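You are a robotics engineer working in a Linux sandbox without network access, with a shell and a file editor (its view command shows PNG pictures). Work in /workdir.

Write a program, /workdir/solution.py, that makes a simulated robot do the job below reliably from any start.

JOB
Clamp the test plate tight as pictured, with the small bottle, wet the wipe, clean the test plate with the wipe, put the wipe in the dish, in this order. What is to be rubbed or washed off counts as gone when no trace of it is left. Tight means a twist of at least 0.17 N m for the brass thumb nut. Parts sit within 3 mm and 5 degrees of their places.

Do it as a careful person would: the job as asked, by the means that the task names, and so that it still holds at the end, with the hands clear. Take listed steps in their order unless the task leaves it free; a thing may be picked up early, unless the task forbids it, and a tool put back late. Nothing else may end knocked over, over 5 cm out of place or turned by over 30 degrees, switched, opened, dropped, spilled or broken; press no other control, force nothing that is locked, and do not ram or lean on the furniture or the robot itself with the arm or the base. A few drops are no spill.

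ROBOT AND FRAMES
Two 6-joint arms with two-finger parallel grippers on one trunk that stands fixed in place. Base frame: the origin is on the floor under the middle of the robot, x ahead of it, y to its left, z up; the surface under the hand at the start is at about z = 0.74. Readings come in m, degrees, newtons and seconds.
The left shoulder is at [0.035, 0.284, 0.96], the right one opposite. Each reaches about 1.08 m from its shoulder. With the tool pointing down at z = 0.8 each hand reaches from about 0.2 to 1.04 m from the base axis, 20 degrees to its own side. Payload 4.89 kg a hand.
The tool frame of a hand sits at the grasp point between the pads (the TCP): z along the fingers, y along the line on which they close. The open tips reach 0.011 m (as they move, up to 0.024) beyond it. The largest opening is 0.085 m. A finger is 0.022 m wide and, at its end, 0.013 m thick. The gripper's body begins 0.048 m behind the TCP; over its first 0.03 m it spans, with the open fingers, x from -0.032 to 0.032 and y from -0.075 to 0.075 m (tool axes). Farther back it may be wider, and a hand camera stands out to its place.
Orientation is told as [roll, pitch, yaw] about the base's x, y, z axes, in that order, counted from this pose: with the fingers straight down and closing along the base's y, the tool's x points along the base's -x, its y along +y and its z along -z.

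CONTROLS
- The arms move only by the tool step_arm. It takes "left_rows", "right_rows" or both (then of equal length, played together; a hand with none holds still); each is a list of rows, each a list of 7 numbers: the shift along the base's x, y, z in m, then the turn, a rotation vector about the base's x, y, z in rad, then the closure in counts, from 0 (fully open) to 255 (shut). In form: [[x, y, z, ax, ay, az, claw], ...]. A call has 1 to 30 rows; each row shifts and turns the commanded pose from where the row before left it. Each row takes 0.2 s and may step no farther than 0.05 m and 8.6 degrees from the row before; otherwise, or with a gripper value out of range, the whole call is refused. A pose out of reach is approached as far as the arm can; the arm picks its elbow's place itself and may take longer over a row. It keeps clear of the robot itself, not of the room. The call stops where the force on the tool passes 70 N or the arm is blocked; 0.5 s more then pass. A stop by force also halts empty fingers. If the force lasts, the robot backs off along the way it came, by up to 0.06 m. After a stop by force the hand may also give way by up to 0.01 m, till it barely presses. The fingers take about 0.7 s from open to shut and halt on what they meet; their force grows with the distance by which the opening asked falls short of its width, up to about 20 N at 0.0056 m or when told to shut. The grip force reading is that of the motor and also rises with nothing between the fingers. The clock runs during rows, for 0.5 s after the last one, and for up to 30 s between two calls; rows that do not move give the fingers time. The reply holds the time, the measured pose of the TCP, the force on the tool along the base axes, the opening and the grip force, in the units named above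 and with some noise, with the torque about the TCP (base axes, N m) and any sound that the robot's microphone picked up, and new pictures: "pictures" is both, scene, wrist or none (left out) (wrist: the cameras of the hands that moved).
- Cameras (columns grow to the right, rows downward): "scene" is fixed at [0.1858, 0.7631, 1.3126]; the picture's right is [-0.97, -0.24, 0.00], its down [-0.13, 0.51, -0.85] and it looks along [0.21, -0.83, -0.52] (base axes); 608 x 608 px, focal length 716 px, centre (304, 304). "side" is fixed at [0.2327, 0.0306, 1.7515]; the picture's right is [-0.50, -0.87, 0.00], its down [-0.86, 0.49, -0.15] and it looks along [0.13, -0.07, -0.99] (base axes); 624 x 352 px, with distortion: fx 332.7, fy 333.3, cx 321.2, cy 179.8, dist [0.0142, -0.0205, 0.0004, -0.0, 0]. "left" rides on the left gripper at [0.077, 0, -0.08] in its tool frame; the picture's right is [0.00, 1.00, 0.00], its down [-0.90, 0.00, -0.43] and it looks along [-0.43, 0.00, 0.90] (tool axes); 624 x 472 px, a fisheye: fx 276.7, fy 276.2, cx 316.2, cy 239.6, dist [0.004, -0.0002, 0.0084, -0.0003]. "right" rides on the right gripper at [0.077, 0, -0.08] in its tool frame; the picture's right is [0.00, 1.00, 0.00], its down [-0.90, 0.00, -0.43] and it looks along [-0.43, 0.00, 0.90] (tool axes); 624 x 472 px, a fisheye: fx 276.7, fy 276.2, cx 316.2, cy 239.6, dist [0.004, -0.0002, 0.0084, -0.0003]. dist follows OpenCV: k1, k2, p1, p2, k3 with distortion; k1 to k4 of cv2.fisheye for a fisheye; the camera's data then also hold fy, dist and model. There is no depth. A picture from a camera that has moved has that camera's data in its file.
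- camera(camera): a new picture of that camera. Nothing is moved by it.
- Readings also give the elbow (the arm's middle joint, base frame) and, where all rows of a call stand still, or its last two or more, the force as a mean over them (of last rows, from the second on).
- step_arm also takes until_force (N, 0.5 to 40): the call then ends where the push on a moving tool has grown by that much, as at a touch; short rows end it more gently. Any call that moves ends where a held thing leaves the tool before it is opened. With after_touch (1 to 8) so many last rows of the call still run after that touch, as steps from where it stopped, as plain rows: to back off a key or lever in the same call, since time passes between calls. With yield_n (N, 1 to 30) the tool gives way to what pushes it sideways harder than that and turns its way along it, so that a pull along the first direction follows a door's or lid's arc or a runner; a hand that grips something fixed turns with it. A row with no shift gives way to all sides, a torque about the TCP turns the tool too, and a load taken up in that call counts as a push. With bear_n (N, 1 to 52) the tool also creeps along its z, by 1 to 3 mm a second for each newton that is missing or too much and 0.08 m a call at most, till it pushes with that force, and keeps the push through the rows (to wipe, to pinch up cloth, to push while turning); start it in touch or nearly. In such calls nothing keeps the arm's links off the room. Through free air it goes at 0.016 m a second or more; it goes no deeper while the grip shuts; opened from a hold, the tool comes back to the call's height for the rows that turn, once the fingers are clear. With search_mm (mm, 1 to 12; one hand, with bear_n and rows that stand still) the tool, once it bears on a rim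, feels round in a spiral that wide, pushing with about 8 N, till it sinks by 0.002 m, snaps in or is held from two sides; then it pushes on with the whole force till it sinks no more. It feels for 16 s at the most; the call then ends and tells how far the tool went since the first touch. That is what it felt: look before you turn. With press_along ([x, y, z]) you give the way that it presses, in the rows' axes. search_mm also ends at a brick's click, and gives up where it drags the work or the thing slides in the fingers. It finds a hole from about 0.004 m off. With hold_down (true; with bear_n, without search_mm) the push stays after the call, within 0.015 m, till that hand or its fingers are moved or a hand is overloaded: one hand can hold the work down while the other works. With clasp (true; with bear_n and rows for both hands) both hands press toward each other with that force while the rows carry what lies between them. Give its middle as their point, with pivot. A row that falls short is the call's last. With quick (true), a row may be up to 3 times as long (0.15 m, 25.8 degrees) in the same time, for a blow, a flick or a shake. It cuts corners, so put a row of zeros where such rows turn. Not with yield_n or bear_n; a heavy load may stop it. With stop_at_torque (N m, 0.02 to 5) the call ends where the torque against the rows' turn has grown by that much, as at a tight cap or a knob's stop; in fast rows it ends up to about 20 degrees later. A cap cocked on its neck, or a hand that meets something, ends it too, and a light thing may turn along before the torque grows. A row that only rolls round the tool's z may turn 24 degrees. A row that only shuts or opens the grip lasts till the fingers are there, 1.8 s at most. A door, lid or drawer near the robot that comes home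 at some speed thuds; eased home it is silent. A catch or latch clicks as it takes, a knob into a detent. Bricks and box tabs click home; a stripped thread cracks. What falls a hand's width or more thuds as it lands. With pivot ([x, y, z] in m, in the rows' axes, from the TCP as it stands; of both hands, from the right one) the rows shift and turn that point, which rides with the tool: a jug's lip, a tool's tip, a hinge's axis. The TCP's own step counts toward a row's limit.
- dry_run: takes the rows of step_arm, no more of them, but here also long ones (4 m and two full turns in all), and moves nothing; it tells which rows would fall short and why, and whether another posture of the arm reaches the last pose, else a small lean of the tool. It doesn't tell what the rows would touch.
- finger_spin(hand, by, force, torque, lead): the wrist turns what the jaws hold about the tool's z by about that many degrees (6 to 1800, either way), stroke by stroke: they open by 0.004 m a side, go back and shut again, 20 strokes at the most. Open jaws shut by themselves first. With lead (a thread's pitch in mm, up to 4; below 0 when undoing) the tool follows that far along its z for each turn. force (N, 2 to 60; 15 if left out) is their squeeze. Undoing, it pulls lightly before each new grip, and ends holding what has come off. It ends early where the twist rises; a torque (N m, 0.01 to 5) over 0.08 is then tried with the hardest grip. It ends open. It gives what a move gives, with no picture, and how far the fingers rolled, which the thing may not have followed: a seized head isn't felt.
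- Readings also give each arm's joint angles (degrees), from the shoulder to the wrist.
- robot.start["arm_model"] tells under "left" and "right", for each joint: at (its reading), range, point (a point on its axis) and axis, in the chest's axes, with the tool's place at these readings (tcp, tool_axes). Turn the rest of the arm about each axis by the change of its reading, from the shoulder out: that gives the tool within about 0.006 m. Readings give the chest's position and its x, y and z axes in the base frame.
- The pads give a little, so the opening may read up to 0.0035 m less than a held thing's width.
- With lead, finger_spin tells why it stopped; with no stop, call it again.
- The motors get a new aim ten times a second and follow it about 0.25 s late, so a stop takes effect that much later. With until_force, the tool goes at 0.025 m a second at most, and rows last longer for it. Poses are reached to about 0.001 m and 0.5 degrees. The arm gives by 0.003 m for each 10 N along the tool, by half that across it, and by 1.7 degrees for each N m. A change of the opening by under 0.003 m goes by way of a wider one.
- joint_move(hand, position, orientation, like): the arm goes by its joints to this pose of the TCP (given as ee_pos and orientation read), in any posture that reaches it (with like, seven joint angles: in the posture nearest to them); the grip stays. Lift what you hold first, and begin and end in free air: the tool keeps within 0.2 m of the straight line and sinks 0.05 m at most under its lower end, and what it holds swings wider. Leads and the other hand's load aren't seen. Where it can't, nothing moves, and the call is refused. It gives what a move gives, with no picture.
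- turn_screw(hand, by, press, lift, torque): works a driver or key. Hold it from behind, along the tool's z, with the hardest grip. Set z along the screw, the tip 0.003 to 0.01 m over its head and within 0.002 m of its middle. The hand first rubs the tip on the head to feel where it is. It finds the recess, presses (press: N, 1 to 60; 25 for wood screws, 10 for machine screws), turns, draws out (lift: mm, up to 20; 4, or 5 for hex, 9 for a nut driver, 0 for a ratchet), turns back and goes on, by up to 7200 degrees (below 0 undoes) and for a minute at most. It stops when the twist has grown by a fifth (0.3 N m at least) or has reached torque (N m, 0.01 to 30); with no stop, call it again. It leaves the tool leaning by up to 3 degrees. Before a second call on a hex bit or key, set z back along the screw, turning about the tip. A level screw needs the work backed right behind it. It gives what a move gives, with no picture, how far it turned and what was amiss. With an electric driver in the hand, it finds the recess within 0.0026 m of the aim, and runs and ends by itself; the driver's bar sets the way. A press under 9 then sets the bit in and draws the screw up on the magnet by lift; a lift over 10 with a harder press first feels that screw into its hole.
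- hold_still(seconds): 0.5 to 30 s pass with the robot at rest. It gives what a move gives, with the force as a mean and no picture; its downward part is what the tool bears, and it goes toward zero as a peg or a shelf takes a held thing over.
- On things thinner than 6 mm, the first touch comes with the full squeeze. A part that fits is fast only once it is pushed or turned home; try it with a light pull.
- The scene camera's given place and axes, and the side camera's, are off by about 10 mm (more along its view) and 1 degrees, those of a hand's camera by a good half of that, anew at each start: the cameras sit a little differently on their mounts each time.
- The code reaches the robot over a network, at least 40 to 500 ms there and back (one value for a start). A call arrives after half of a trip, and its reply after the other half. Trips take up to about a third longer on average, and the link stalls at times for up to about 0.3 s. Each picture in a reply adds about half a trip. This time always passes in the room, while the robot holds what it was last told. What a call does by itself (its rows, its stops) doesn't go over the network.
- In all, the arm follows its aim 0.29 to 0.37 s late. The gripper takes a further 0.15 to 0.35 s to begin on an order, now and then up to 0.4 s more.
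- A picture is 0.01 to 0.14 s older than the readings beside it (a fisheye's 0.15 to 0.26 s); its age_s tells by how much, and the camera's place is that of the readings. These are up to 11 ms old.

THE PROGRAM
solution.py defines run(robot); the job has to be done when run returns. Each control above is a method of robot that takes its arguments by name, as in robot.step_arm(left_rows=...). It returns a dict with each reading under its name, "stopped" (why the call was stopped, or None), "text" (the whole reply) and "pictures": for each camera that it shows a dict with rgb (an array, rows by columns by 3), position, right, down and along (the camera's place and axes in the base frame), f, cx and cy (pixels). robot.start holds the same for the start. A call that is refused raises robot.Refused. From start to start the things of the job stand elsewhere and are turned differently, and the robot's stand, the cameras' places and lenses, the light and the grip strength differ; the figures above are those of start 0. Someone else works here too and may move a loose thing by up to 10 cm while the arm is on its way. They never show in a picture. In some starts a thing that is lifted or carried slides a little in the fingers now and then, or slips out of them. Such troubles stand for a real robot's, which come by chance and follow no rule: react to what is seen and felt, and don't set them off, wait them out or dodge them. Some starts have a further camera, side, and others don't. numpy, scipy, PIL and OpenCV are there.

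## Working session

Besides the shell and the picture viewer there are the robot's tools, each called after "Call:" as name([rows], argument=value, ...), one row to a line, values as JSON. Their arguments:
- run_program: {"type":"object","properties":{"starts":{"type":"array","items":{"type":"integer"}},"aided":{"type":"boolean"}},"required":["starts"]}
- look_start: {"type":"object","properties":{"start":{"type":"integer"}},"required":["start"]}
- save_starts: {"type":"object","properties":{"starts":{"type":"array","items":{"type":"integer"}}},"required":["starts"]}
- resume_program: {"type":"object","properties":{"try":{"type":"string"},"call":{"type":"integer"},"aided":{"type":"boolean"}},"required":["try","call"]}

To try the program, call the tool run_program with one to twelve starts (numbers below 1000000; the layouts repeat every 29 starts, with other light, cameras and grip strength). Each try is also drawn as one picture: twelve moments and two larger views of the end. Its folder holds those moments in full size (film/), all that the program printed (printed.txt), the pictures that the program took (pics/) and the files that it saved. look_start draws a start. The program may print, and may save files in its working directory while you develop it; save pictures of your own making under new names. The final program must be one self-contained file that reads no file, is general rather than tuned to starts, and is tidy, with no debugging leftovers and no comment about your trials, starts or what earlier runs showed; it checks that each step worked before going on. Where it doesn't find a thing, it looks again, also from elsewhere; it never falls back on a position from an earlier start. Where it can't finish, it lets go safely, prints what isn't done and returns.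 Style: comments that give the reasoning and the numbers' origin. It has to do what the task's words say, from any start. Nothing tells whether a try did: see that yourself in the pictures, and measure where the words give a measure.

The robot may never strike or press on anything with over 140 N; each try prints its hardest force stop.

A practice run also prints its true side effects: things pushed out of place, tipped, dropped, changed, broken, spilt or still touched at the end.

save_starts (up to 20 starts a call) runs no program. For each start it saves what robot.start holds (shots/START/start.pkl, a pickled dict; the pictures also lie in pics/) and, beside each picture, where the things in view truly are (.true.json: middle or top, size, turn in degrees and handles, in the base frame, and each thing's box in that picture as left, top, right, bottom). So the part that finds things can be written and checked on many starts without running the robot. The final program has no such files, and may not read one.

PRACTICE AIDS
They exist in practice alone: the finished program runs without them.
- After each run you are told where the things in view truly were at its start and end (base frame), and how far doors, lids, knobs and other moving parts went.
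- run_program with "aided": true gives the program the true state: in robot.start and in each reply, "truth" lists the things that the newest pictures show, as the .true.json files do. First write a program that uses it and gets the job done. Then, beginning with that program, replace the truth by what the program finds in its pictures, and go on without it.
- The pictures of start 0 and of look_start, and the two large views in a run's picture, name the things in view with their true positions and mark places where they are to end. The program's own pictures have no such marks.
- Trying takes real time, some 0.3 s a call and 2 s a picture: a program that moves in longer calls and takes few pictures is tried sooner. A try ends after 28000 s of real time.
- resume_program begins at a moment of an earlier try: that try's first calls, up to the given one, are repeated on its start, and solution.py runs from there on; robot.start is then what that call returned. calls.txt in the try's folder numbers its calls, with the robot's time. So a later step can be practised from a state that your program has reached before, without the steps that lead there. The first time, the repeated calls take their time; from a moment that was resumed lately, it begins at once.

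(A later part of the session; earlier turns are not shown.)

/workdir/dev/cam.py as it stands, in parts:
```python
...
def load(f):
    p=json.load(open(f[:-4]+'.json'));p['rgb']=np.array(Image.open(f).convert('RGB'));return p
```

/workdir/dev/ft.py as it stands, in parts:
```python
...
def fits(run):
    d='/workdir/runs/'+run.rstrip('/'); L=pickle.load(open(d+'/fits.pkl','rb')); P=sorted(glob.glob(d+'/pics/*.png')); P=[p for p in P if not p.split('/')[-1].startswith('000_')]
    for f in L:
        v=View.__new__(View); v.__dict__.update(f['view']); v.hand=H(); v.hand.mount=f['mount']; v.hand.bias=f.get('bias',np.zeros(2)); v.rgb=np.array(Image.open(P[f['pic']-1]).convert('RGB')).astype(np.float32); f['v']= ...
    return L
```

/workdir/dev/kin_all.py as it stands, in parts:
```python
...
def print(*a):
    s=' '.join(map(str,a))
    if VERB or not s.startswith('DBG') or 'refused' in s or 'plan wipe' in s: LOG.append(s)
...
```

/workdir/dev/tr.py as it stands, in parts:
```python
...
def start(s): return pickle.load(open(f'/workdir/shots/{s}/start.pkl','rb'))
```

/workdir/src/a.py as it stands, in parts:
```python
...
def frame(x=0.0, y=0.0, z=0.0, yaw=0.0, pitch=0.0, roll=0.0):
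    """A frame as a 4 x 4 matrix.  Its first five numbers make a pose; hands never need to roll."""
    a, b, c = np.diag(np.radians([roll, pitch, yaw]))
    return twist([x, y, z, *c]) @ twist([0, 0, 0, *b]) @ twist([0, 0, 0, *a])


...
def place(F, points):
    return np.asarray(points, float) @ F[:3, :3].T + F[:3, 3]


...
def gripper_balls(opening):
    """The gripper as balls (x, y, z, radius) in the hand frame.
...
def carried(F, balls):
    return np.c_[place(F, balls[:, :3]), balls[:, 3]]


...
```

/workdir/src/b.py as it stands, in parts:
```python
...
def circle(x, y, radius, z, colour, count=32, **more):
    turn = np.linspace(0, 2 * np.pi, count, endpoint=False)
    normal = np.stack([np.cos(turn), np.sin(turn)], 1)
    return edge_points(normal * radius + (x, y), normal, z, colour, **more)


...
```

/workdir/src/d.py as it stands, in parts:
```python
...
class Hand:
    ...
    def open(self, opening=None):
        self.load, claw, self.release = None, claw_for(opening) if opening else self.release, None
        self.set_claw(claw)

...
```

```bash
cd /workdir; cat src/b.py; cat dev/wrap.py; ls; ls runs | tail -30
```

```text
# ---------------------------------------------------------------- pictures

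class View:
    """A picture of a hand's fisheye camera."""

    def __init__(self, picture, hand, hand_frame, opening):
        self.rgb = picture["rgb"].astype(np.float32)
        self.hand, self.hand_frame, self.opening = hand, hand_frame, opening
        u, _, vt = np.linalg.svd(np.array([picture["right"], picture["down"], picture["along"]]).T)
        self.given = np.eye(4)
        self.given[:3, :3], self.given[:3, 3] = u @ vt, picture["position"]
        self.focal = np.array([picture["f"], picture["fy"]])
        self.centre = np.array([picture["cx"], picture["cy"]])
        self.dist = picture["dist"]
        self.table_colour = None

    @property
    def camera(self):
        F = self.given @ self.hand.mount
        F[:2, 3] -= self.hand.bias
        return F

    def project(self, points, camera=None):
        p = local(self.camera if camera is None else camera, points)
        r = np.hypot(p[..., 0], p[..., 1]) + 1e-12
        t = np.arctan2(r, p[..., 2])
        t = t * np.polyval([*self.dist[::-1], 1], t * t)
        return p[..., :2] * (t / r)[..., None] * self.focal + self.centre

    def free_pixels(self, margin=0.003):
        """Mask of the pixels that are inside the lens circle and not hidden by the fingers."""
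        rows, cols = self.rgb.shape[:2]
        mask = np.zeros((rows, cols), np.uint8)
        cv2.circle(mask, (cols // 2, rows // 2), int(0.48 * cols), 1, -1)
        mask[:4] = mask[-4:] = 0
        balls = gripper_balls(self.opening)
        balls = balls[balls[:, 2] < 0.09]
        centres = place(self.hand_frame, balls[:, :3])
        distance = np.linalg.norm(centres - self.camera[:3, 3], axis=1)
        for (u, v), r in zip(self.project(centres), (balls[:, 3] + margin) / distance * self.focal[0]):
            cv2.circle(mask, (int(u), int(v)), int(r + 1), 0, -1)
        return mask

    def sample(self, pixels, image=None):
        """Colours (or the values of another image) at an array of pixels."""
        grid = pixels.astype(np.float32).reshape(-1, pixels.shape[-2], 2)
        out = cv2.remap(self.rgb if image is None else image, grid, None, cv2.INTER_LINEAR)
        return out.reshape(pixels.shape[:-1] + out.shape[2:])

    def colours(self, points):
        """Colours at world points, divided by the table's, and which of the points are seen."""
        pixels = self.project(points)
        return self.sample(pixels) / self.table_colour, self.sample(pixels, self.free_pixels()) > 0

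    def balance(self, base):
        """Take the table's colour from the ground round the base, most of which is bare."""
        x, y = np.meshgrid(np.arange(-0.11, 0.26, 0.008), np.arange(-0.29, 0.42, 0.008))
        ground = np.stack([x, y, 0 * x], -1)[(abs(x) > 0.11) | (abs(y) > 0.145)]
        pixels = self.project(place(base, ground))
        rgb = self.sample(pixels)[self.sample(pixels, self.free_pixels()) > 0] + 1
        tint = rgb / rgb.mean(1, keepdims=True)
        if self.hand.tint is None:
            self.hand.tint = np.median(tint, 0)
        bare = np.abs(tint - self.hand.tint).max(1) < 0.04
        if bare.sum() > 40:
            self.hand.brightness = np.median(rgb[bare].mean(1))
        self.table_colour = (self.hand.tint * self.hand.brightness).astype(np.float32)


# ---------------------------------------------------------------- fitting edges

# Weights on the table-balanced (r, g, b) that are higher inside a thing than round it.
DARK, RED, BLUE, YELLOW = (-1 / 3, -1 / 3, -1 / 3), (1, -1, 0), (-1, 0, 1), (0.5, 0.5, -1)
ANY = (0, 0, 0)  # for an edge whose background may be lighter or darker


def edge_points(xy, normal, z, colour, wall=0.0, fillet=0.0):
    """Rows of: point on a top edge, level outward normal, colour weights, wall, fillet.

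    Where the camera sees the wall under an edge, the outline is the wall's foot.  A wall of
    nan means that the edge is used only where it is the outline itself.
    """
    return np.array([[*p, z, *n, 0, *colour, wall, fillet] for p, n in zip(xy, normal)])


def rectangle(x0, x1, y0, y1, z, colour, spacing=0.004, **more):
    xy, normal = [], []
    for a, b, n in (((x0, y0), (x1, y0), (0, -1)), ((x0, y1), (x1, y1), (0, 1)),
                    ((x0, y0), (x0, y1), (-1, 0)), ((x1, y0), (x1, y1), (1, 0))):
        length = np.hypot(b[0] - a[0], b[1] - a[1])
        count, corner = max(10, int(length / spacing)), min(0.2, 0.008 / length)
        xy += [np.add(a, t * np.subtract(b, a)) for t in np.linspace(corner, 1 - corner, count)]
        normal += [n] * count
    return edge_points(xy, normal, z, colour, **more)


def circle(x, y, radius, z, colour, count=32, **more):
    turn = np.linspace(0, 2 * np.pi, count, endpoint=False)
    normal = np.stack([np.cos(turn), np.sin(turn)], 1)
    return edge_points(normal * radius + (x, y), normal, z, colour, **more)


def outline(edges, F, view, blockers):
    """The edge points that this view should show, moved onto the outline (in the frame F)."""
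    eye = local(F, view.camera[:3, 3])
    point, normal, wall, fillet = edges[:, :3].copy(), edges[:, 3:6], edges[:, 9], edges[:, 10]
    facing = ((eye - point) * normal).sum(1)
    point[:, 2] -= np.where(facing > 0, np.nan_to_num(wall), 0)
    # On a rounded edge the outline lies where the ray grazes the rounding.
    graze = np.cross(point - eye, np.cross([0, 0, 1], normal))
    graze *= np.sign((graze * normal).sum(1, keepdims=True)) / np.linalg.norm(graze, axis=1, keepdims=True)
    point += fillet[:, None] * (graze - normal - [0, 0, 1])
    world = place(F, point)
    seen = view.sample(view.project(world), view.free_pixels()) > 0
    seen &= ~(np.isnan(wall) & (facing > -0.01)) & ~hidden(world, view.camera[:3, 3], blockers)
    return point[seen], normal[seen], edges[seen, 6:9]


def hidden(points, eye, blockers):
    """Which points lie behind one of the blocks."""
    out = np.zeros(len(points), bool)
    rays = points - eye
    length = (rays ** 2).sum(1)
    for F, half, radius in blockers:
        start, size = local(F, eye), np.add(half, radius + 0.001)
        near = start @ start - (rays @ (F[:3, 3] - eye)) ** 2 / length < size @ size
        ray = rays[near] @ F[:3, :3] + 1e-12
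        a, b = (-size - start) / ray, (size - start) / ray
        out[near] |= np.minimum(a, b).max(1) < np.minimum(np.maximum(a, b).min(1), 1)
    return out


def find_edges(view, F, point, normal, colour, reach):
    """Look across each edge point, up to reach to both sides, for the strongest colour step.

    Gives the pixels found, the pixel normals and which steps are clear enough to count.
    """
    pixel = view.project(place(F, point))
    along = view.project(place(F, point + 0.001 * np.cross([0, 0, 1], normal))) - pixel
    out = view.project(place(F, point + 0.001 * normal)) - pixel
    along /= np.linalg.norm(along, axis=1, keepdims=True)
    across = along[:, ::-1] * [1, -1]
    per_mm = (across * out).sum(1)
    across *= np.sign(per_mm)[:, None]
    window = np.clip(abs(per_mm) * reach * 1000, 1.5, 30)
    s = np.arange(-int(window.max()) - 5, int(window.max()) + 5.1, 0.5)
    line = pixel[:, None] + across[:, None] * s[:, None]
    rgb = sum(view.sample(line + side * along[:, None]) for side in (-1, 0, 1)) / 3 / view.table_colour
    change, s = rgb[:, :-4] - rgb[:, 4:], s[2:-2]
    step = np.where(colour.any(1, keepdims=True), (change * colour[:, None]).sum(2), abs(change).mean(2))
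    best = np.where(abs(s) <= window[:, None], step, -9).argmax(1)
    near = best[:, None] + np.arange(-4, 5)
    values = np.take_along_axis(step, near, 1)
    peak = values[:, 4]
    weight = np.clip(values - 0.5 * peak[:, None], 0, None) + 1e-9
    shift = (weight * s[near]).sum(1) / weight.sum(1)
    clear = (peak > 0.05) & (peak >= values[:, 2:7].max(1))
    return pixel + across * shift[:, None], across, clear


def fit(edges, F, views, spread, reach=0.006, blockers=()):
    """Move the frame F till the edges lie on those in the views.

    spread tells how far F may be off along and about its own axes (m, rad; zero holds it).
    Six more entries let the mount of the views' camera be fitted too.  Gives the new frame and
    the share of the visible edges that were found in place: of those that face x or of those
    that face y, whichever is less, as a bar shifted along itself still matches with its sides.
    """
    spread = np.r_[spread, np.zeros(12 - len(spread))]
    free, x = np.flatnonzero(spread), np.zeros(12)

    def misses(x, found):
        at, mount = F @ twist(x[:6]), twist(x[6:])
        return np.concatenate([((view.project(place(at, point), view.camera @ mount) - pixel) * across).sum(1)
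                               for view, point, pixel, across in found])

    shown = [(view, *outline(edges, F, view, blockers)) for view in views]
    shown = [item for item in shown if len(item[1])]
    mount_before = views[0].hand.mount
    for window in np.geomspace(reach, 0.0007, 5):
        views[0].hand.mount = mount_before @ twist(x[6:])
        steps = [find_edges(view, F @ twist(x[:6]), *rest, window) for view, *rest in shown]
        views[0].hand.mount = mount_before
        found = [(view, point[clear], pixel[clear], across[clear])
                 for (view, point, _, _), (pixel, across, clear) in zip(shown, steps)]
        if sum(len(item[1]) for item in found) < 12:
            return F, 0.0
        for _ in range(4):
            # Gauss-Newton with Cauchy weights, so that stray edges count for little.
            miss = misses(x, found)
            J = np.stack([(misses(x + 1e-5 * np.eye(12)[i], found) - miss) / 1e-5 for i in free], 1)
            weight = 1 / (1 + (miss / max(0.4, 1.5 * np.median(abs(miss)))) ** 2)
            prior = 1 / spread[free] ** 2
            x[free] -= np.linalg.solve((J.T * weight) @ J + np.diag(prior), J.T @ (weight * miss) + prior * x[free])
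    views[0].hand.mount = mount_before @ twist(x[6:])
    good = np.concatenate([clear for _, _, clear in steps])
    good[good] = abs(misses(x, found)) < 1.5
    facing = np.concatenate([normal[:, :2] for _, _, normal, _ in shown]) ** 2
    return F @ twist(x[:6]), (good @ facing / (facing.sum(0) + 1)).min()


# ======== practice wrapper (not part of the final program)
_run = run
def run(robot):
    import pickle, builtins, time, traceback, sys
    np.set_printoptions(suppress=True)
    class Spy:
        Refused = robot.Refused
        def __init__(s): s.start = robot.start; s.n = 0; s.t = 0; s.pics = 0; s.truth = []
        def __getattr__(s, name):
            def call(**k):
                s.n += 1; o = getattr(robot, name)(**k); s.t = o.get('time', s.t)
                if o.get('pictures'): s.pics += len(o['pictures']); s.truth = o.get('truth', [])
                if o.get('heard'): print('DBG heard', o['heard'])
                if o.get('stopped') and 'as much as' not in o['stopped'] and name == 'step_arm': print('DBG stopped', o['stopped'])
                return o
            return call
    spy = Spy(); globals()['SPY'] = spy; out = builtins.print; log = open('dbg.txt', 'w')
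    def show(*a):
        out(f'[{spy.n} p{spy.pics} {spy.t:.0f}s]', *a, file=log, flush=True)
        if not str(a[0]).startswith('DBG'): out(f'[{spy.n} {spy.t:.0f}s]', *a)
    globals()['print'] = show
    fits = []; real_fit = fit
    def spy_fit(edges, F, views, spread, reach=0.006, blockers=()):
        r = real_fit(edges, F, views, spread, reach, blockers)
        if len(views) == 1:
            v = views[0]; d = {k: x for k, x in v.__dict__.items() if k not in ('hand', 'rgb')}
            fits.append(dict(by=sys._getframe(1).f_code.co_name, call=spy.n, pic=spy.pics, edges=edges, F=F, view=d, mount=v.hand.mount, bias=v.hand.bias, side=v.hand.side,
                             spread=spread, reach=reach, blockers=blockers, out=r, truth=spy.truth))
        return r
    globals()['fit'] = spy_fit
    def DBG_save(rgb, ground, seen, patches):
        m = np.zeros(rgb.shape[:2], np.uint8)
        for p in patches: m[p] = 1
        im = np.clip(rgb * 150, 0, 255).astype(np.uint8); im[(m - cv2.erode(m, np.ones((3, 3), np.uint8))) > 0] = (255, 0, 255)
        cv2.imwrite(f'patch_{spy.n}.png', np.hstack([im, np.clip(abs(rgb - ground) * 1000, 0, 255).astype(np.uint8) * seen[..., None]])[..., ::-1])
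    globals()['DBG_save'] = DBG_save
    t0 = time.process_time()
    try: _run(spy)
    except Exception: out(traceback.format_exc())
    pickle.dump(fits, open('fits.pkl', 'wb'))
    print('DBG cpu', round(time.process_time() - t0))
__pycache__
dev
pics
runs
shots
solution.py
src
src_v1
start0
truth.txt
035_start1
036_start1
037_start1
038_start1
039_start0
039_start10
039_start13
039_start3
039_start8
040_start0
040_start1
040_start3
040_start8
041_start0
041_start1
041_start13
041_start14
041_start2
041_start8
042_start13
043_start13
044_start13
045_start13
046_start13
047_start13
047_start16
047_start2
047_start26
047_start5
047_start7
```

```bash
cd /workdir; ls runs/047_start2; grep -n "dish\|Trouble\|pinch\|gathered\|tips" runs/047_start2/dbg.txt | tail -40; echo; grep -il "moved\|someone" runs/*/printed.txt runs/*/calls.txt | head; cat dev/pp.py; cat dev/tl.py
```

```text
calls.txt
dbg.txt
film
film.png
fits.pkl
patch_254.png
patch_262.png
patch_272.png
patch_277.png
patch_299.png
patch_321.png
patch_343.png
pics
printed.txt
solution.py
9:[36 p18 68s] DBG find dish merit 0.85 [ 0.5435 -0.1711  0.74   79.9116 -0.    ]
101:[237 p58 712s] DBG tips -0.2
102:[246 p58 731s] DBG gathered 0.0217 3.6
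103:[248 p58 734s] DBG pinch 0.0217 4.2
109:[276 p64 823s] DBG check dish q=0.91 moved [-0.2  0.1  0. ] 0.01
112:[280 p65 837s] DBG tips 16.5
113:[286 p65 846s] DBG gathered 0.0196 5.3
114:[288 p65 849s] DBG pinch 0.0196 5.2
115:[290 p66 857s] DBG check dish q=0.00 moved [0.2 0.  0. ] 0.22
116:[290 p66 857s] DBG find dish merit 0.20 [ 0.3942 -0.0461  0.756  90.8019 -0.    ]
117:[290 p66 857s] Trouble: the dish is not where it was
118:[296 p67 870s] DBG check dish q=0.16 moved [2.3 3.7 0. ] 6.73
119:[296 p67 870s] DBG find dish merit 0.65 [ 0.5437 -0.1714  0.74   79.683  -0.    ]
120:[296 p67 870s] Trouble: the dish is not where it was
121:[298 p68 874s] DBG check dish q=0.93 moved [0. 0. 0.] 0.26
124:[302 p69 892s] DBG tips 16.6
125:[308 p69 901s] DBG gathered 0.019 5.0
126:[310 p69 904s] DBG pinch 0.019 5.3
127:[312 p70 912s] DBG check dish q=0.00 moved [ 0.2 -0.   0. ] 0.13
128:[312 p70 912s] DBG find dish merit 0.31 [ 0.3942 -0.0341  0.756   0.8436 -0.    ]
129:[312 p70 912s] Trouble: the dish is not where it was
130:[318 p71 925s] DBG check dish q=0.04 moved [-0.5 -1.3  0. ] -1.08
131:[318 p71 925s] DBG find dish merit 0.72 [ 0.5433 -0.1712  0.74   80.0338 -0.    ]
132:[318 p71 925s] Trouble: the dish is not where it was
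133:[320 p72 929s] DBG check dish q=0.91 moved [ 0.2 -0.3  0. ] -0.27
136:[324 p73 947s] DBG tips 17.0
137:[331 p73 958s] DBG gathered 0.0178 5.6
138:[333 p73 961s] DBG pinch 0.0178 5.7
139:[335 p74 969s] DBG check dish q=0.89 moved [0.1 0.5 0. ] 0.14
140:[342 p75 983s] DBG check dish q=0.91 moved [-0.4 -0.7  0. ] -0.06

runs/031_start1/printed.txt
runs/031_start3/printed.txt
import glob,sys
from PIL import Image
import numpy as np
# pp.py run n n n ... : montage of the program's pictures by their number
P=[p for p in sorted(glob.glob(f'/workdir/runs/{sys.argv[1]}/pics/*.png')) if '/000_' not in p]
I=[np.array(Image.open(P[int(i)-1]).convert('RGB')) for i in sys.argv[2:]]
n=2 if len(I) in (2,4) else min(3,len(I))
while len(I)%n: I.append(0*I[0])
Image.fromarray(np.vstack([np.hstack(I[i:i+n]) for i in range(0,len(I),n)])).save('/workdir/pics/m.png')
import sys,pickle
last=None
for f in pickle.load(open(f'/workdir/runs/{sys.argv[1]}/fits.pkl','rb')):
    for t in f['truth']:
        if t['name']==sys.argv[2]:
            k=(t.get('centre'),t.get('yaw'),t.get('angle'),t.get('turned_to'))
            if k!=last: print(f['call'],f['pic'],{a:b for a,b in t.items() if a not in('box','name','size','corners')}); last=k
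```

```bash
cd /workdir; python3 dev/pp.py 047_start2 66 67 70 74; grep -i "moved\|someone" runs/031_start1/printed.txt | head -3; python3 - <<'E'
import pickle,glob,numpy as np
# look for jumps of loose things in truth not caused by robot
for d in sorted(glob.glob('/workdir/runs/04[017]_start*')+glob.glob('/workdir/runs/039_start*')):
    try: F=pickle.load(open(d+'/fits.pkl','rb'))
    except Exception as e: print(d,e); continue
    last={}
    for f in F:
        for t in f['truth']:
            c=t.get('centre')
            if c is None: continue
            n=t['name']
            if n in last and 'dish' in n or n in last and 'bottle' in n:
                if np.hypot(c[0]-last[n][0],c[1]-last[n][1])>0.01: print(d[-12:],f['call'],n,last[n],c)
            last[n]=c
E
```

```text
[38 p19 98s] DBG check plate q=0.98 moved [-0.  -0.2  0. ] -0.08
[39 p20 100s] DBG check plate q=0.98 moved [ 0.2 -0.2  0. ] 0.02
[51 p23 124s] DBG check plate q=0.95 moved [-0.1  0.6  0. ] -0.12
/workdir/runs/039_start0 [Errno 2] No such file or directory: '/workdir/runs/039_start0/fits.pkl'
/workdir/runs/039_start10 [Errno 2] No such file or directory: '/workdir/runs/039_start10/fits.pkl'
/workdir/runs/039_start13 [Errno 2] No such file or directory: '/workdir/runs/039_start13/fits.pkl'
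/workdir/runs/039_start3 [Errno 2] No such file or directory: '/workdir/runs/039_start3/fits.pkl'
/workdir/runs/039_start8 [Errno 2] No such file or directory: '/workdir/runs/039_start8/fits.pkl'
s/040_start3 174 dish [0.559, -0.142, 0.751] [0.578, -0.146, 0.751]
s/041_start0 252 small bottle [0.377, -0.248, 0.813] [0.405, -0.248, 0.813]
s/041_start0 252 small bottle flip lid [0.408, -0.247, 0.902] [0.436, -0.246, 0.902]
s/041_start0 252 small bottle cap [0.377, -0.248, 0.88] [0.405, -0.248, 0.88]
s/041_start0 288 small bottle [0.405, -0.248, 0.813] [0.444, -0.309, 0.813]
s/041_start0 288 small bottle flip lid [0.436, -0.246, 0.902] [0.474, -0.307, 0.902]
s/041_start0 288 small bottle cap [0.405, -0.248, 0.88] [0.444, -0.309, 0.88]
s/041_start0 449 small bottle [0.444, -0.309, 0.813] [0.378, -0.248, 0.813]
s/041_start0 449 small bottle flip lid [0.474, -0.307, 0.902] [0.409, -0.246, 0.902]
s/041_start0 449 small bottle cap [0.444, -0.309, 0.88] [0.378, -0.248, 0.88]
s/041_start1 123 small bottle [0.545, -0.263, 0.813] [0.635, -0.262, 0.813]
s/041_start1 123 small bottle flip lid [0.537, -0.233, 0.902] [0.628, -0.232, 0.902]
s/041_start1 123 small bottle cap [0.545, -0.263, 0.88] [0.635, -0.262, 0.88]
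s/041_start1 222 small bottle [0.633, -0.263, 0.813] [0.543, -0.263, 0.813]
s/041_start1 222 small bottle flip lid [0.626, -0.233, 0.902] [0.536, -0.233, 0.902]
s/041_start1 222 small bottle cap [0.633, -0.263, 0.88] [0.543, -0.263, 0.88]
/041_start14 165 small bottle [0.591, -0.315, 0.813] [0.578, -0.308, 0.813]
/041_start14 165 small bottle flip lid [0.565, -0.332, 0.902] [0.552, -0.325, 0.902]
/041_start14 165 small bottle cap [0.591, -0.315, 0.88] [0.578, -0.308, 0.88]
s/041_start8 165 small bottle [0.438, -0.395, 0.813] [0.452, -0.401, 0.813]
s/041_start8 165 small bottle flip lid [0.407, -0.398, 0.902] [0.422, -0.403, 0.902]
s/041_start8 165 small bottle cap [0.438, -0.395, 0.88] [0.452, -0.401, 0.88]
/047_start26 168 small bottle [0.488, -0.24, 0.813] [0.503, -0.239, 0.813]
/047_start26 168 small bottle flip lid [0.496, -0.269, 0.902] [0.511, -0.269, 0.902]
/047_start26 168 small bottle cap [0.488, -0.24, 0.88] [0.503, -0.239, 0.88]
s/047_start7 180 small bottle [0.479, -0.233, 0.813] [0.51, -0.236, 0.813]
s/047_start7 180 small bottle flip lid [0.463, -0.261, 0.899] [0.495, -0.265, 0.899]
s/047_start7 180 small bottle cap [0.479, -0.233, 0.88] [0.51, -0.236, 0.88]
```

View /workdir/pics/m.png

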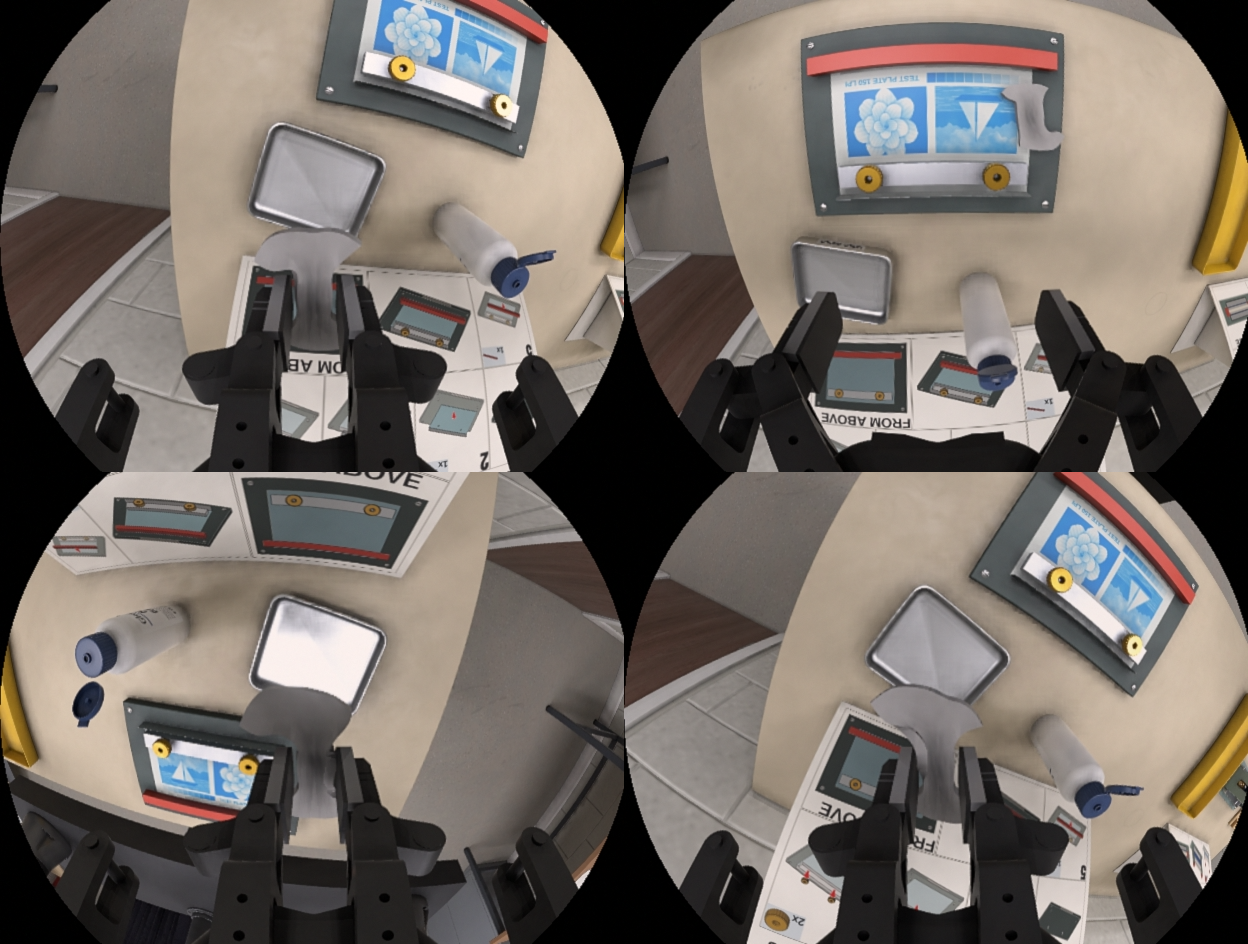

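```bash
cd /workdir; grep -h -B3 "not where it was\|has been turned\|not where it should" runs/0[34]*/dbg.txt runs/03*/printed.txt 2>/dev/null | grep -v dish | cut -c1-170 | head -50; cat runs/047_start7/dbg.txt | sed -n 30,200p | cut -c1-200
```

```text
[75 p30 198s] DBG check nut q=0.64 moved [-0.6  0.2  0. ] 0.00
[76 p31 200s] DBG check nut q=0.00 moved [0. 0. 0.] 0.00
[76 p31 200s] DBG find nut merit 0.68 [  0.7252  -0.133    0.74   -45.1048  -0.    ]
[76 p31 200s] Trouble: the nut is not where it was
[78 p31 202s] DBG plan nut left pick [ 0.725 -0.133  0.77  59.895 -0.   ] put [  0.647   0.003   0.806 104.895  -0.   ] open 0.037
[79 p32 208s] DBG check nut q=0.00 moved [0. 0. 0.] 0.00
[79 p32 208s] DBG find nut merit 0.61 [  0.7329  -0.1471   0.74   -45.1048  -0.    ]
[79 p32 208s] Trouble: the nut is not where it was
--
[96 p29 242s] DBG shades from above [0.97 1.07 1.22]
[98 p30 245s] DBG check bottle q=0.00 moved [0. 0. 0.] 0.00
[98 p30 245s] DBG find bottle merit 0.32 [ 0.4435 -0.2083  0.74   -0.027  -0.    ]
[98 p30 245s] Trouble: the bottle is not where it was
--
[100 p31 249s] DBG shades from above [1.   1.12 1.29]
[102 p32 252s] DBG check bottle q=0.00 moved [0. 0. 0.] 0.00
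[102 p32 252s] DBG find bottle merit 0.18 [ 0.4062 -0.2191  0.74   -0.027  -0.    ]
[102 p32 252s] Trouble: the bottle is not where it was
--
[145 p42 406s] Trouble: the wipe stays dry
[148 p43 413s] DBG check wipe q=0.43 moved [ 2.7 -1.8  0. ] 1.28
[148 p43 413s] DBG find wipe merit 0.00 None
[148 p43 413s] Trouble: the wipe is not where it was
[150 p44 417s] DBG find wipe merit 0.14 [ 0.2824 -0.2629  0.756   1.029  -0.    ]
[152 p45 422s] DBG check wipe q=0.43 moved [ 2.5 -0.7  0. ] -0.22
[152 p45 422s] DBG find wipe merit 0.41 [ 0.3024 -0.2631  0.756   7.2591 -0.    ]
[152 p45 422s] Trouble: the wipe has been turned
--
[67 p28 204s] Trouble: the wipe stays dry
[70 p29 210s] DBG check wipe q=0.03 moved [1.  2.5 0. ] 0.02
[70 p29 210s] DBG find wipe merit 0.23 [ 0.3912 -0.1476  0.756  -0.0717 -0.    ]
[70 p29 210s] Trouble: the wipe is not where it was
[72 p30 214s] DBG check wipe q=0.46 moved [-0.2  2.5  0. ] 0.15
[72 p30 214s] DBG find wipe merit 0.00 None
[72 p30 214s] Trouble: the wipe is not where it was
--
[106 p46 282s] DBG find wipe merit 0.31 [ 0.4015 -0.2614  0.74    7.1323 -0.    ]
[109 p47 293s] DBG check wipe q=0.11 moved [-4.1  1.8  0. ] 0.76
[109 p47 293s] DBG find wipe merit 0.00 None
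[109 p47 293s] Trouble: the wipe is not where it was
[111 p48 297s] DBG find wipe merit 0.16 [ 0.5115 -0.1473  0.756  90.1786 -0.    ]
[113 p49 302s] DBG check wipe q=0.49 moved [ 2.  -0.4  0. ] -0.42
[113 p49 302s] DBG find wipe merit 0.17 [ 0.4017 -0.2604  0.74    7.6539 -0.    ]
[113 p49 302s] Trouble: the wipe is not where it was
--
[45 p21 116s] DBG grasp 116 0.0482 5.8
[48 p22 122s] DBG check wipe q=0.00 moved [0. 0. 0.] 0.00
[48 p22 122s] DBG find wipe merit 0.00 None
[48 p22 122s] Trouble: the wipe is not where it was
--
[69 p29 148s] DBG hold silver bar q=0.83 reach 0.003 [ -0.7   0.3 -30.3] [-0.13  0.  ] roll 0.17 op 0.0219 f 25.2
[71 p29 154s] DBG thread silver bar try 2 touched True sunk 9.8 at [ 0.39 -0.29 10.62] yaw 0.03 F [-1.0, 0.2, 0.0]
[77 p29 166s] DBG press height 0.9 F [0.1, 0.1, 0.2]
[80 p30 170s] DBG check silver bar q=0.89 moved [ 0.9 -0.5  0. ] -0.12
[81 p30 170s] DBG plan nut left pick [  0.571   0.069   0.77  179.939  -0.   ] put [ 0.506  0.01   0.806 -0.061 -0.   ] open 0.037
[83 p31 180s] DBG check nut q=0.67 moved [-0.1  0.1  0. ] 0.00
[84 p32 182s] DBG check nut q=0.97 moved [-0.7 -0.1  0. ] 0.00
[89 p33 190s] DBG hold nut q=0.94 reach 0.003 [ -0.2   0.3 -29.4] [179.94  -0.1 ] roll 0.00 op 0.0248 f 25.5
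[90 p34 197s] DBG hold nut q=0.94 reach 0.003 [ -0.3   0.  -29.4] [179.94  -0.1 ] roll 0.00 op 0.0248 f 25.2
[92 p34 200s] DBG thread nut try 0 touched True sunk -0.0 at [ 0.93 -0.13  7.4 ] yaw 0.16 F [0.0, 0.7, 0.7]
[93 p34 243s] DBG spin None 720.0 5 [   0.506     0.0101    0.8052 -179.6995   -0.1   ] 0.1
[94 p35 250s] DBG nut q=0.97 [-0.05  0.15  5.36]
[96 p35 318s] DBG spin None 1080.0 7 [   0.5057    0.0101    0.8002 -179.901     0.3   ] 0.1
[97 p36 324s] DBG nut q=0.93 [-0.05  0.11  2.34]
[99 p36 375s] DBG spin the twist at the wrist rose to the torque asked for 560.0 6 [  0.5063   0.0096   0.8008 -27.6974  -0.5   ] 0.0
[100 p37 377s] DBG nut q=0.94 [-0.05  0.32  0.68]
[103 p37 380s] DBG plan nut left pick [  0.512  -0.316   0.77  -15.061  -0.   ] put [  0.506  -0.11    0.806 -15.061  -0.   ] open 0.037
[104 p38 384s] DBG check nut q=0.93 moved [0.3 0.8 0. ] 0.00
[105 p39 386s] DBG check nut q=0.97 moved [ 0.1 -0.1  0. ] 0.00
[110 p40 394s] DBG hold nut q=0.94 reach 0.003 [  0.5   0.1 -32. ] [15.04 -0.07] roll -0.12 op 0.0238 f 25.4
[111 p41 398s] DBG hold nut q=0.94 reach 0.003 [  0.5   0.1 -32. ] [15.04 -0.07] roll -0.12 op 0.0238 f 26.3
[113 p41 402s] DBG thread nut try 0 touched True sunk -0.2 at [0.11 0.38 7.6 ] yaw -0.04 F [2.0, 2.3, -0.1]
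[114 p41 454s] DBG spin None 720.0 6 [  0.5058  -0.1099   0.8065 -14.4981   1.1   ] 0.0
[115 p42 456s] DBG nut q=0.93 [0.06 0.29 4.56]
[117 p42 525s] DBG spin None 1070.0 7 [  0.506   -0.1099   0.8027 175.4047  -0.9   ] 0.0
[118 p43 531s] DBG nut q=0.97 [-0.04  0.14  2.13]
[120 p43 570s] DBG spin the twist at the wrist rose to the torque asked for 380.0 5 [  0.5058  -0.11     0.8013 -71.1986   0.4   ] 0.1
[121 p44 574s] DBG nut q=0.92 [-0.01  0.26  0.88]
[124 p44 576s] DBG plan red bar left pick [ 0.651  0.119  0.768 87.04  -0.   ] put [ 0.389 -0.07   0.785 89.939 -0.   ] open 0.030
[125 p45 581s] DBG check red bar q=0.95 moved [-0.6  0.3  0. ] -0.06
[126 p46 583s] DBG check red bar q=0.00 moved [0. 0. 0.] 0.00
[126 p46 583s] DBG find red bar merit 0.72 [ 0.6398  0.201   0.74   87.2046 -0.    ]
[126 p46 583s] Trouble: the red bar is not where it was
[128 p46 585s] DBG plan red bar left pick [ 0.639  0.181  0.768 87.205 -0.   ] put [  0.389  -0.03    0.785 -90.061  -0.   ] open 0.030
[129 p47 588s] DBG check red bar q=0.95 moved [-0.2 -0.3  0. ] 0.09
[130 p48 590s] DBG check red bar q=0.95 moved [0.2 0.2 0. ] -0.01
[135 p49 598s] DBG hold red bar q=0.91 reach 0.003 [ 19.4  -0.1 -29.3] [-0.17  0.65] roll 0.25 op 0.0181 f 25.5
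[136 p50 604s] DBG hold red bar q=0.91 reach 0.003 [ 19.9   0.1 -28.1] [-0.11  0.29] roll 0.25 op 0.0181 f 25.6
[138 p50 609s] DBG push on from 5.7
[139 p50 611s] DBG heard snap
[139 p50 611s] DBG thread red bar try 0 touched True sunk 9.6 at [0.65 0.06 1.3 ] yaw 0.05 F [-1.3, -1.8, -1.2]
[145 p50 625s] DBG press height 0.3 F [0.3, -0.6, 0.0]
[148 p51 628s] DBG check red bar q=0.95 moved [-0.3 -0.3  0. ] -0.03
[148 p51 628s] DBG sounds snap
[150 p52 631s] DBG check wipe q=0.97 moved [0.2 0.9 0. ] 0.05
[150 p52 631s] DBG shades from above left [1.24 1.25 1.27 1.31 1.36]
[152 p53 634s] DBG check bottle q=0.85 moved [ 1.2 -2.7  0. ] -8.00
[154 p54 636s] DBG check wipe q=0.97 moved [ 0.  -0.2  0. ] -0.08
[156 p54 650s] DBG plan bottle right [  0.542  -0.27    0.868 149.939 -60.   ] [  0.39   -0.214   0.9   -75.    -60.   ] [  0.512  -0.235   0.828 149.939 -60.   ]
[157 p55 656s] DBG cap 0.90 0.00
[160 p55 661s] DBG squeeze 112 1.0 25.9
[161 p55 663s] DBG squeeze 114 7.1 25.9
[162 p55 664s] DBG squeeze 116 7.3 25.9
[163 p55 666s] DBG squeeze 118 10.1 25.9
[164 p55 667s] DBG squeeze 120 14.7 25.9
[166 p55 671s] DBG squeeze 119 12.0 25.9
[166 p55 671s] DBG grasp 119 0.0492 12.0
[170 p56 684s] DBG cover 1.0 256
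[172 p56 691s] DBG squeeze 121 15.5 25.9
[180 p57 715s] DBG check bottle q=0.83 moved [1.7 2.6 0. ] 4.00
[183 p58 725s] DBG check wipe q=0.97 moved [ 0.1 -0.1  0. ] -0.03
[183 p58 725s] DBG shades from above left [0.92 0.93 0.94 0.96 1.02]
[184 p58 725s] DBG plan wipe left pick [ 0.402 -0.26   0.752  7.907 -0.   ] put [ 0.402 -0.26   0.97   7.907  0.   ] open 0.085
[189 p61 734s] DBG check wipe q=0.97 moved [0.4 0.1 0. ] 0.08
[190 p62 736s] DBG check wipe q=0.97 moved [0.1 0.3 0. ] -0.05
[192 p62 741s] DBG tips 0.2
[201 p62 757s] DBG gathered 0.0211 0.3
[203 p62 760s] DBG pinch 0.0211 0.1
[204 p62 762s] Trouble: the fingers have missed the wipe
[206 p63 766s] DBG wipe [-0.0634 -0.2138  0.    ] [48]
[207 p63 766s] DBG plan wipe left pick [ 0.388 -0.264  0.753  9.939 -0.   ] put [ 0.388 -0.264  0.97   9.939  0.   ] open 0.080
[209 p63 776s] DBG tips -0.0
[218 p63 792s] DBG gathered 0.0161 0.4
[220 p63 795s] DBG pinch 0.0161 0.3
[221 p63 797s] Trouble: the fingers have missed the wipe
[223 p64 802s] DBG wipe [-0.0673 -0.2107  0.    ] [46]
[224 p64 802s] DBG plan wipe left pick [ 0.385 -0.261  0.753  9.939 -0.   ] put [ 0.385 -0.261  0.97   9.939  0.   ] open 0.079
[226 p64 811s] DBG tips 0.1
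[235 p64 827s] DBG gathered 0.0163 0.2
[237 p64 830s] DBG pinch 0.0163 0.5
[238 p64 831s] Trouble: the fingers have missed the wipe
[240 p65 836s] DBG wipe [-0.0687 -0.2078  0.    ] [45]
[241 p65 836s] DBG plan wipe left pick [   0.363   -0.259    0.751 -150.061   -0.   ] put [   0.363   -0.259    0.97  -150.061    0.   ] open 0.085
[243 p65 849s] DBG tips 0.0
[252 p65 864s] DBG gathered 0.0194 3.1
[254 p65 867s] DBG pinch 0.0194 3.3
[260 p66 888s] DBG wipe [0.0149 0.1114 0.    ] [33]
[268 p67 917s] DBG wipe [-0.0054  0.0975  0.    ] [39]
[270 p68 920s] DBG smear [0.001 0.025 0.036] 1.0
[278 p69 949s] DBG wipe [-0.0058  0.0987  0.    ] [39]
[280 p70 954s] DBG smear [-0.01   0.027  0.039] 1.0
[282 p71 957s] DBG check dish q=0.91 moved [-0.1  0.7  0. ] 0.02
[283 p72 961s] DBG wipe [-0.0035  0.0985  0.    ] [40]
[284 p72 961s] DBG plan wipe left pick [ 0.45   0.045  0.773 29.939 -0.   ] put [ 0.45   0.045  0.97  29.939  0.   ] open 0.075
[286 p72 973s] DBG tips 16.5
[294 p72 986s] DBG gathered 0.018 4.3
[296 p72 989s] DBG pinch 0.018 3.8
[298 p73 998s] DBG check dish q=0.00 moved [-0.  -0.6  0. ] -0.13
[298 p73 998s] DBG find dish merit 0.26 [ 0.6548 -0.1809  0.74   99.3661 -0.    ]
[298 p73 998s] Trouble: the dish has been turned
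[304 p74 1012s] DBG check dish q=0.49 moved [ 0.3 -0.4  0. ] 0.07
[304 p74 1012s] DBG find dish merit 0.85 [ 0.6583 -0.1904  0.74    9.4364 -0.    ]
[304 p74 1012s] Trouble: the dish has been turned
[306 p75 1016s] DBG check dish q=0.92 moved [-0.1  0.1  0. ] 0.01
[307 p76 1018s] DBG wipe [-0.0094  0.0952  0.    ] [31]
[308 p76 1018s] DBG plan wipe left pick [   0.443    0.044    0.778 -150.061   -0.   ] put [   0.443    0.044    0.97  -150.061    0.   ] open 0.057
[310 p76 1032s] DBG tips 16.4
[316 p76 1041s] DBG gathered 0.0189 4.1
[318 p76 1044s] DBG pinch 0.0189 3.7
[320 p77 1052s] DBG check dish q=0.00 moved [0. 0. 0.] 0.05
[320 p77 1052s] DBG find dish merit 0.28 [ 0.6656 -0.1992  0.74   99.3584 -0.    ]
[320 p77 1052s] Trouble: the dish has been turned
[326 p78 1066s] DBG check dish q=0.34 moved [-0.4  1.   0. ] 0.15
[326 p78 1066s] DBG find dish merit 0.84 [ 0.6584 -0.1904  0.74    9.4727 -0.    ]
[326 p78 1066s] Trouble: the dish has been turned
[328 p79 1070s] DBG check dish q=0.92 moved [-0.2 -0.   0. ] -0.03
[329 p80 1075s] DBG wipe [-0.0112  0.0954  0.    ] [30]
[330 p80 1075s] DBG plan wipe left pick [   0.441    0.045    0.778 -170.061   -0.   ] put [   0.441    0.045    0.97  -170.061    0.   ] open 0.056
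[332 p80 1091s] DBG tips 16.4
[338 p80 1100s] DBG gathered 0.0198 2.8
[340 p80 1103s] DBG pinch 0.0198 3.0
[342 p81 1112s] DBG check dish q=0.00 moved [-0.   0.2  0. ] 0.01
[342 p81 1112s] DBG find dish merit 0.26 [ 0.5009 -0.0432  0.756  91.1913 -0.    ]
[342 p81 1112s] Trouble: the dish is not where it was
[348 p82 1125s] DBG check dish q=0.17 moved [6.4 4.2 0. ] 4.65
[348 p82 1125s] DBG find dish merit 0.65 [ 0.6583 -0.1907  0.74    9.4954 -0.    ]
[348 p82 1125s] Trouble: the dish is not where it was
[349 p82 1130s] Not done: put the wipe in the dish
[349 p82 1130s] DBG cpu 73
```

```bash
cd /workdir; ls shots | tr '\n' ' '; ls shots/0 shots/0/pics; ls dev; cat > dev/ov.py <<'E'
import sys,pickle,numpy as np,cv2
exec(''.join(open(f'/workdir/src/{c}.py').read() for c in 'abcd'))
out=[]
for s in sys.argv[1:]:
    st=pickle.load(open(f'/workdir/shots/{s}/start.pkl','rb'))
    p=st['pictures']['scene']; K=5
    R=np.array([p['right'],p['down'],p['along']]); c=np.array(p['position'])
    for side in ('left','right'):
        F=frame(*st[side+'_ee_pos'],*st[side+'_orientation'][::-1])
        b=carried(F,gripper_balls(0.085)); q=(b[:,:3]-c)@R.T
        uv=q[:,:2]/q[:,2:]*p['f']+[p['cx'],p['cy']]; r=b[:,3]/q[:,2]*p['f']
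        m=((place(F,[0,0,0.09])-c)@R.T); w=0.16/m[2]*p['f']; m=m[:2]/m[2]*p['f']+[p['cx'],p['cy']]
        k=500/(2*w); M=np.array([[k,0,250-k*m[0]],[0,k,250-k*m[1]]])
        im=cv2.warpAffine(p['rgb'],M,(500,500),flags=cv2.INTER_CUBIC)
        im=(255*(im/255.)**0.6).astype(np.uint8)
        for (u,v),rr,z in zip(uv,r,gripper_balls(0.085)[:,2]):
            if z>0.05: cv2.circle(im,(int(k*u+M[0,2]),int(k*v+M[1,2])),int(k*rr),(255,0,0),1)
        out.append(im)
n=3
while len(out)%n: out.append(0*out[0])
cv2.imwrite('/workdir/pics/m.png',np.vstack([np.hstack(out[i:i+n]) for i in range(0,len(out),n)])[...,::-1])
E
python3 dev/ov.py 0 7 16
```

```text
0 1 10 11 12 13 14 15 16 17 18 19 2 20 21 22 23 24 25 26 27 28 3 4 5 6 7 8 9 shots/0:
pics
start.pkl

shots/0/pics:
000_left.json
000_left.png
000_left.true.json
000_right.json
000_right.png
000_right.true.json
000_scene.json
000_scene.png
000_scene.true.json
000_side.json
000_side.png
000_side.true.json
build.sh
cal1.py
cam.py
dbg.py
e1.py
e10.py
e11.py
e12.py
e13.py
e14.py
e15.py
e16.py
e17.py
e18.py
e19.py
e2.py
e3.py
e4.py
e5.py
e6.py
e7.py
e8.py
e9.py
ed.py
ft.py
gaps.py
kin.py
kin_all.py
lay.py
lay3.py
lib0.py
m2.py
m3.py
mont.py
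mos.py
p1.py
p_head.py
pl.py
pm.py
pp.py
sim.py
t1.py
t10.py
t11.py
t12.py
t13.py
t14.py
t15.py
t16.py
t17.py
t18.py
t19.py
t2.py
t20.py
t21.py
t22.py
t23.py
t24.py
t25.py
t26.py
t3.py
t4.py
t5.py
t6.py
t7.py
t8.py
t9.py
tl.py
tr.py
vt.py
wrap.py
x_dose1.py
x_dose2.py
x_dose_head.py
x_stair.py
x_truth.py
x_wet.py
```

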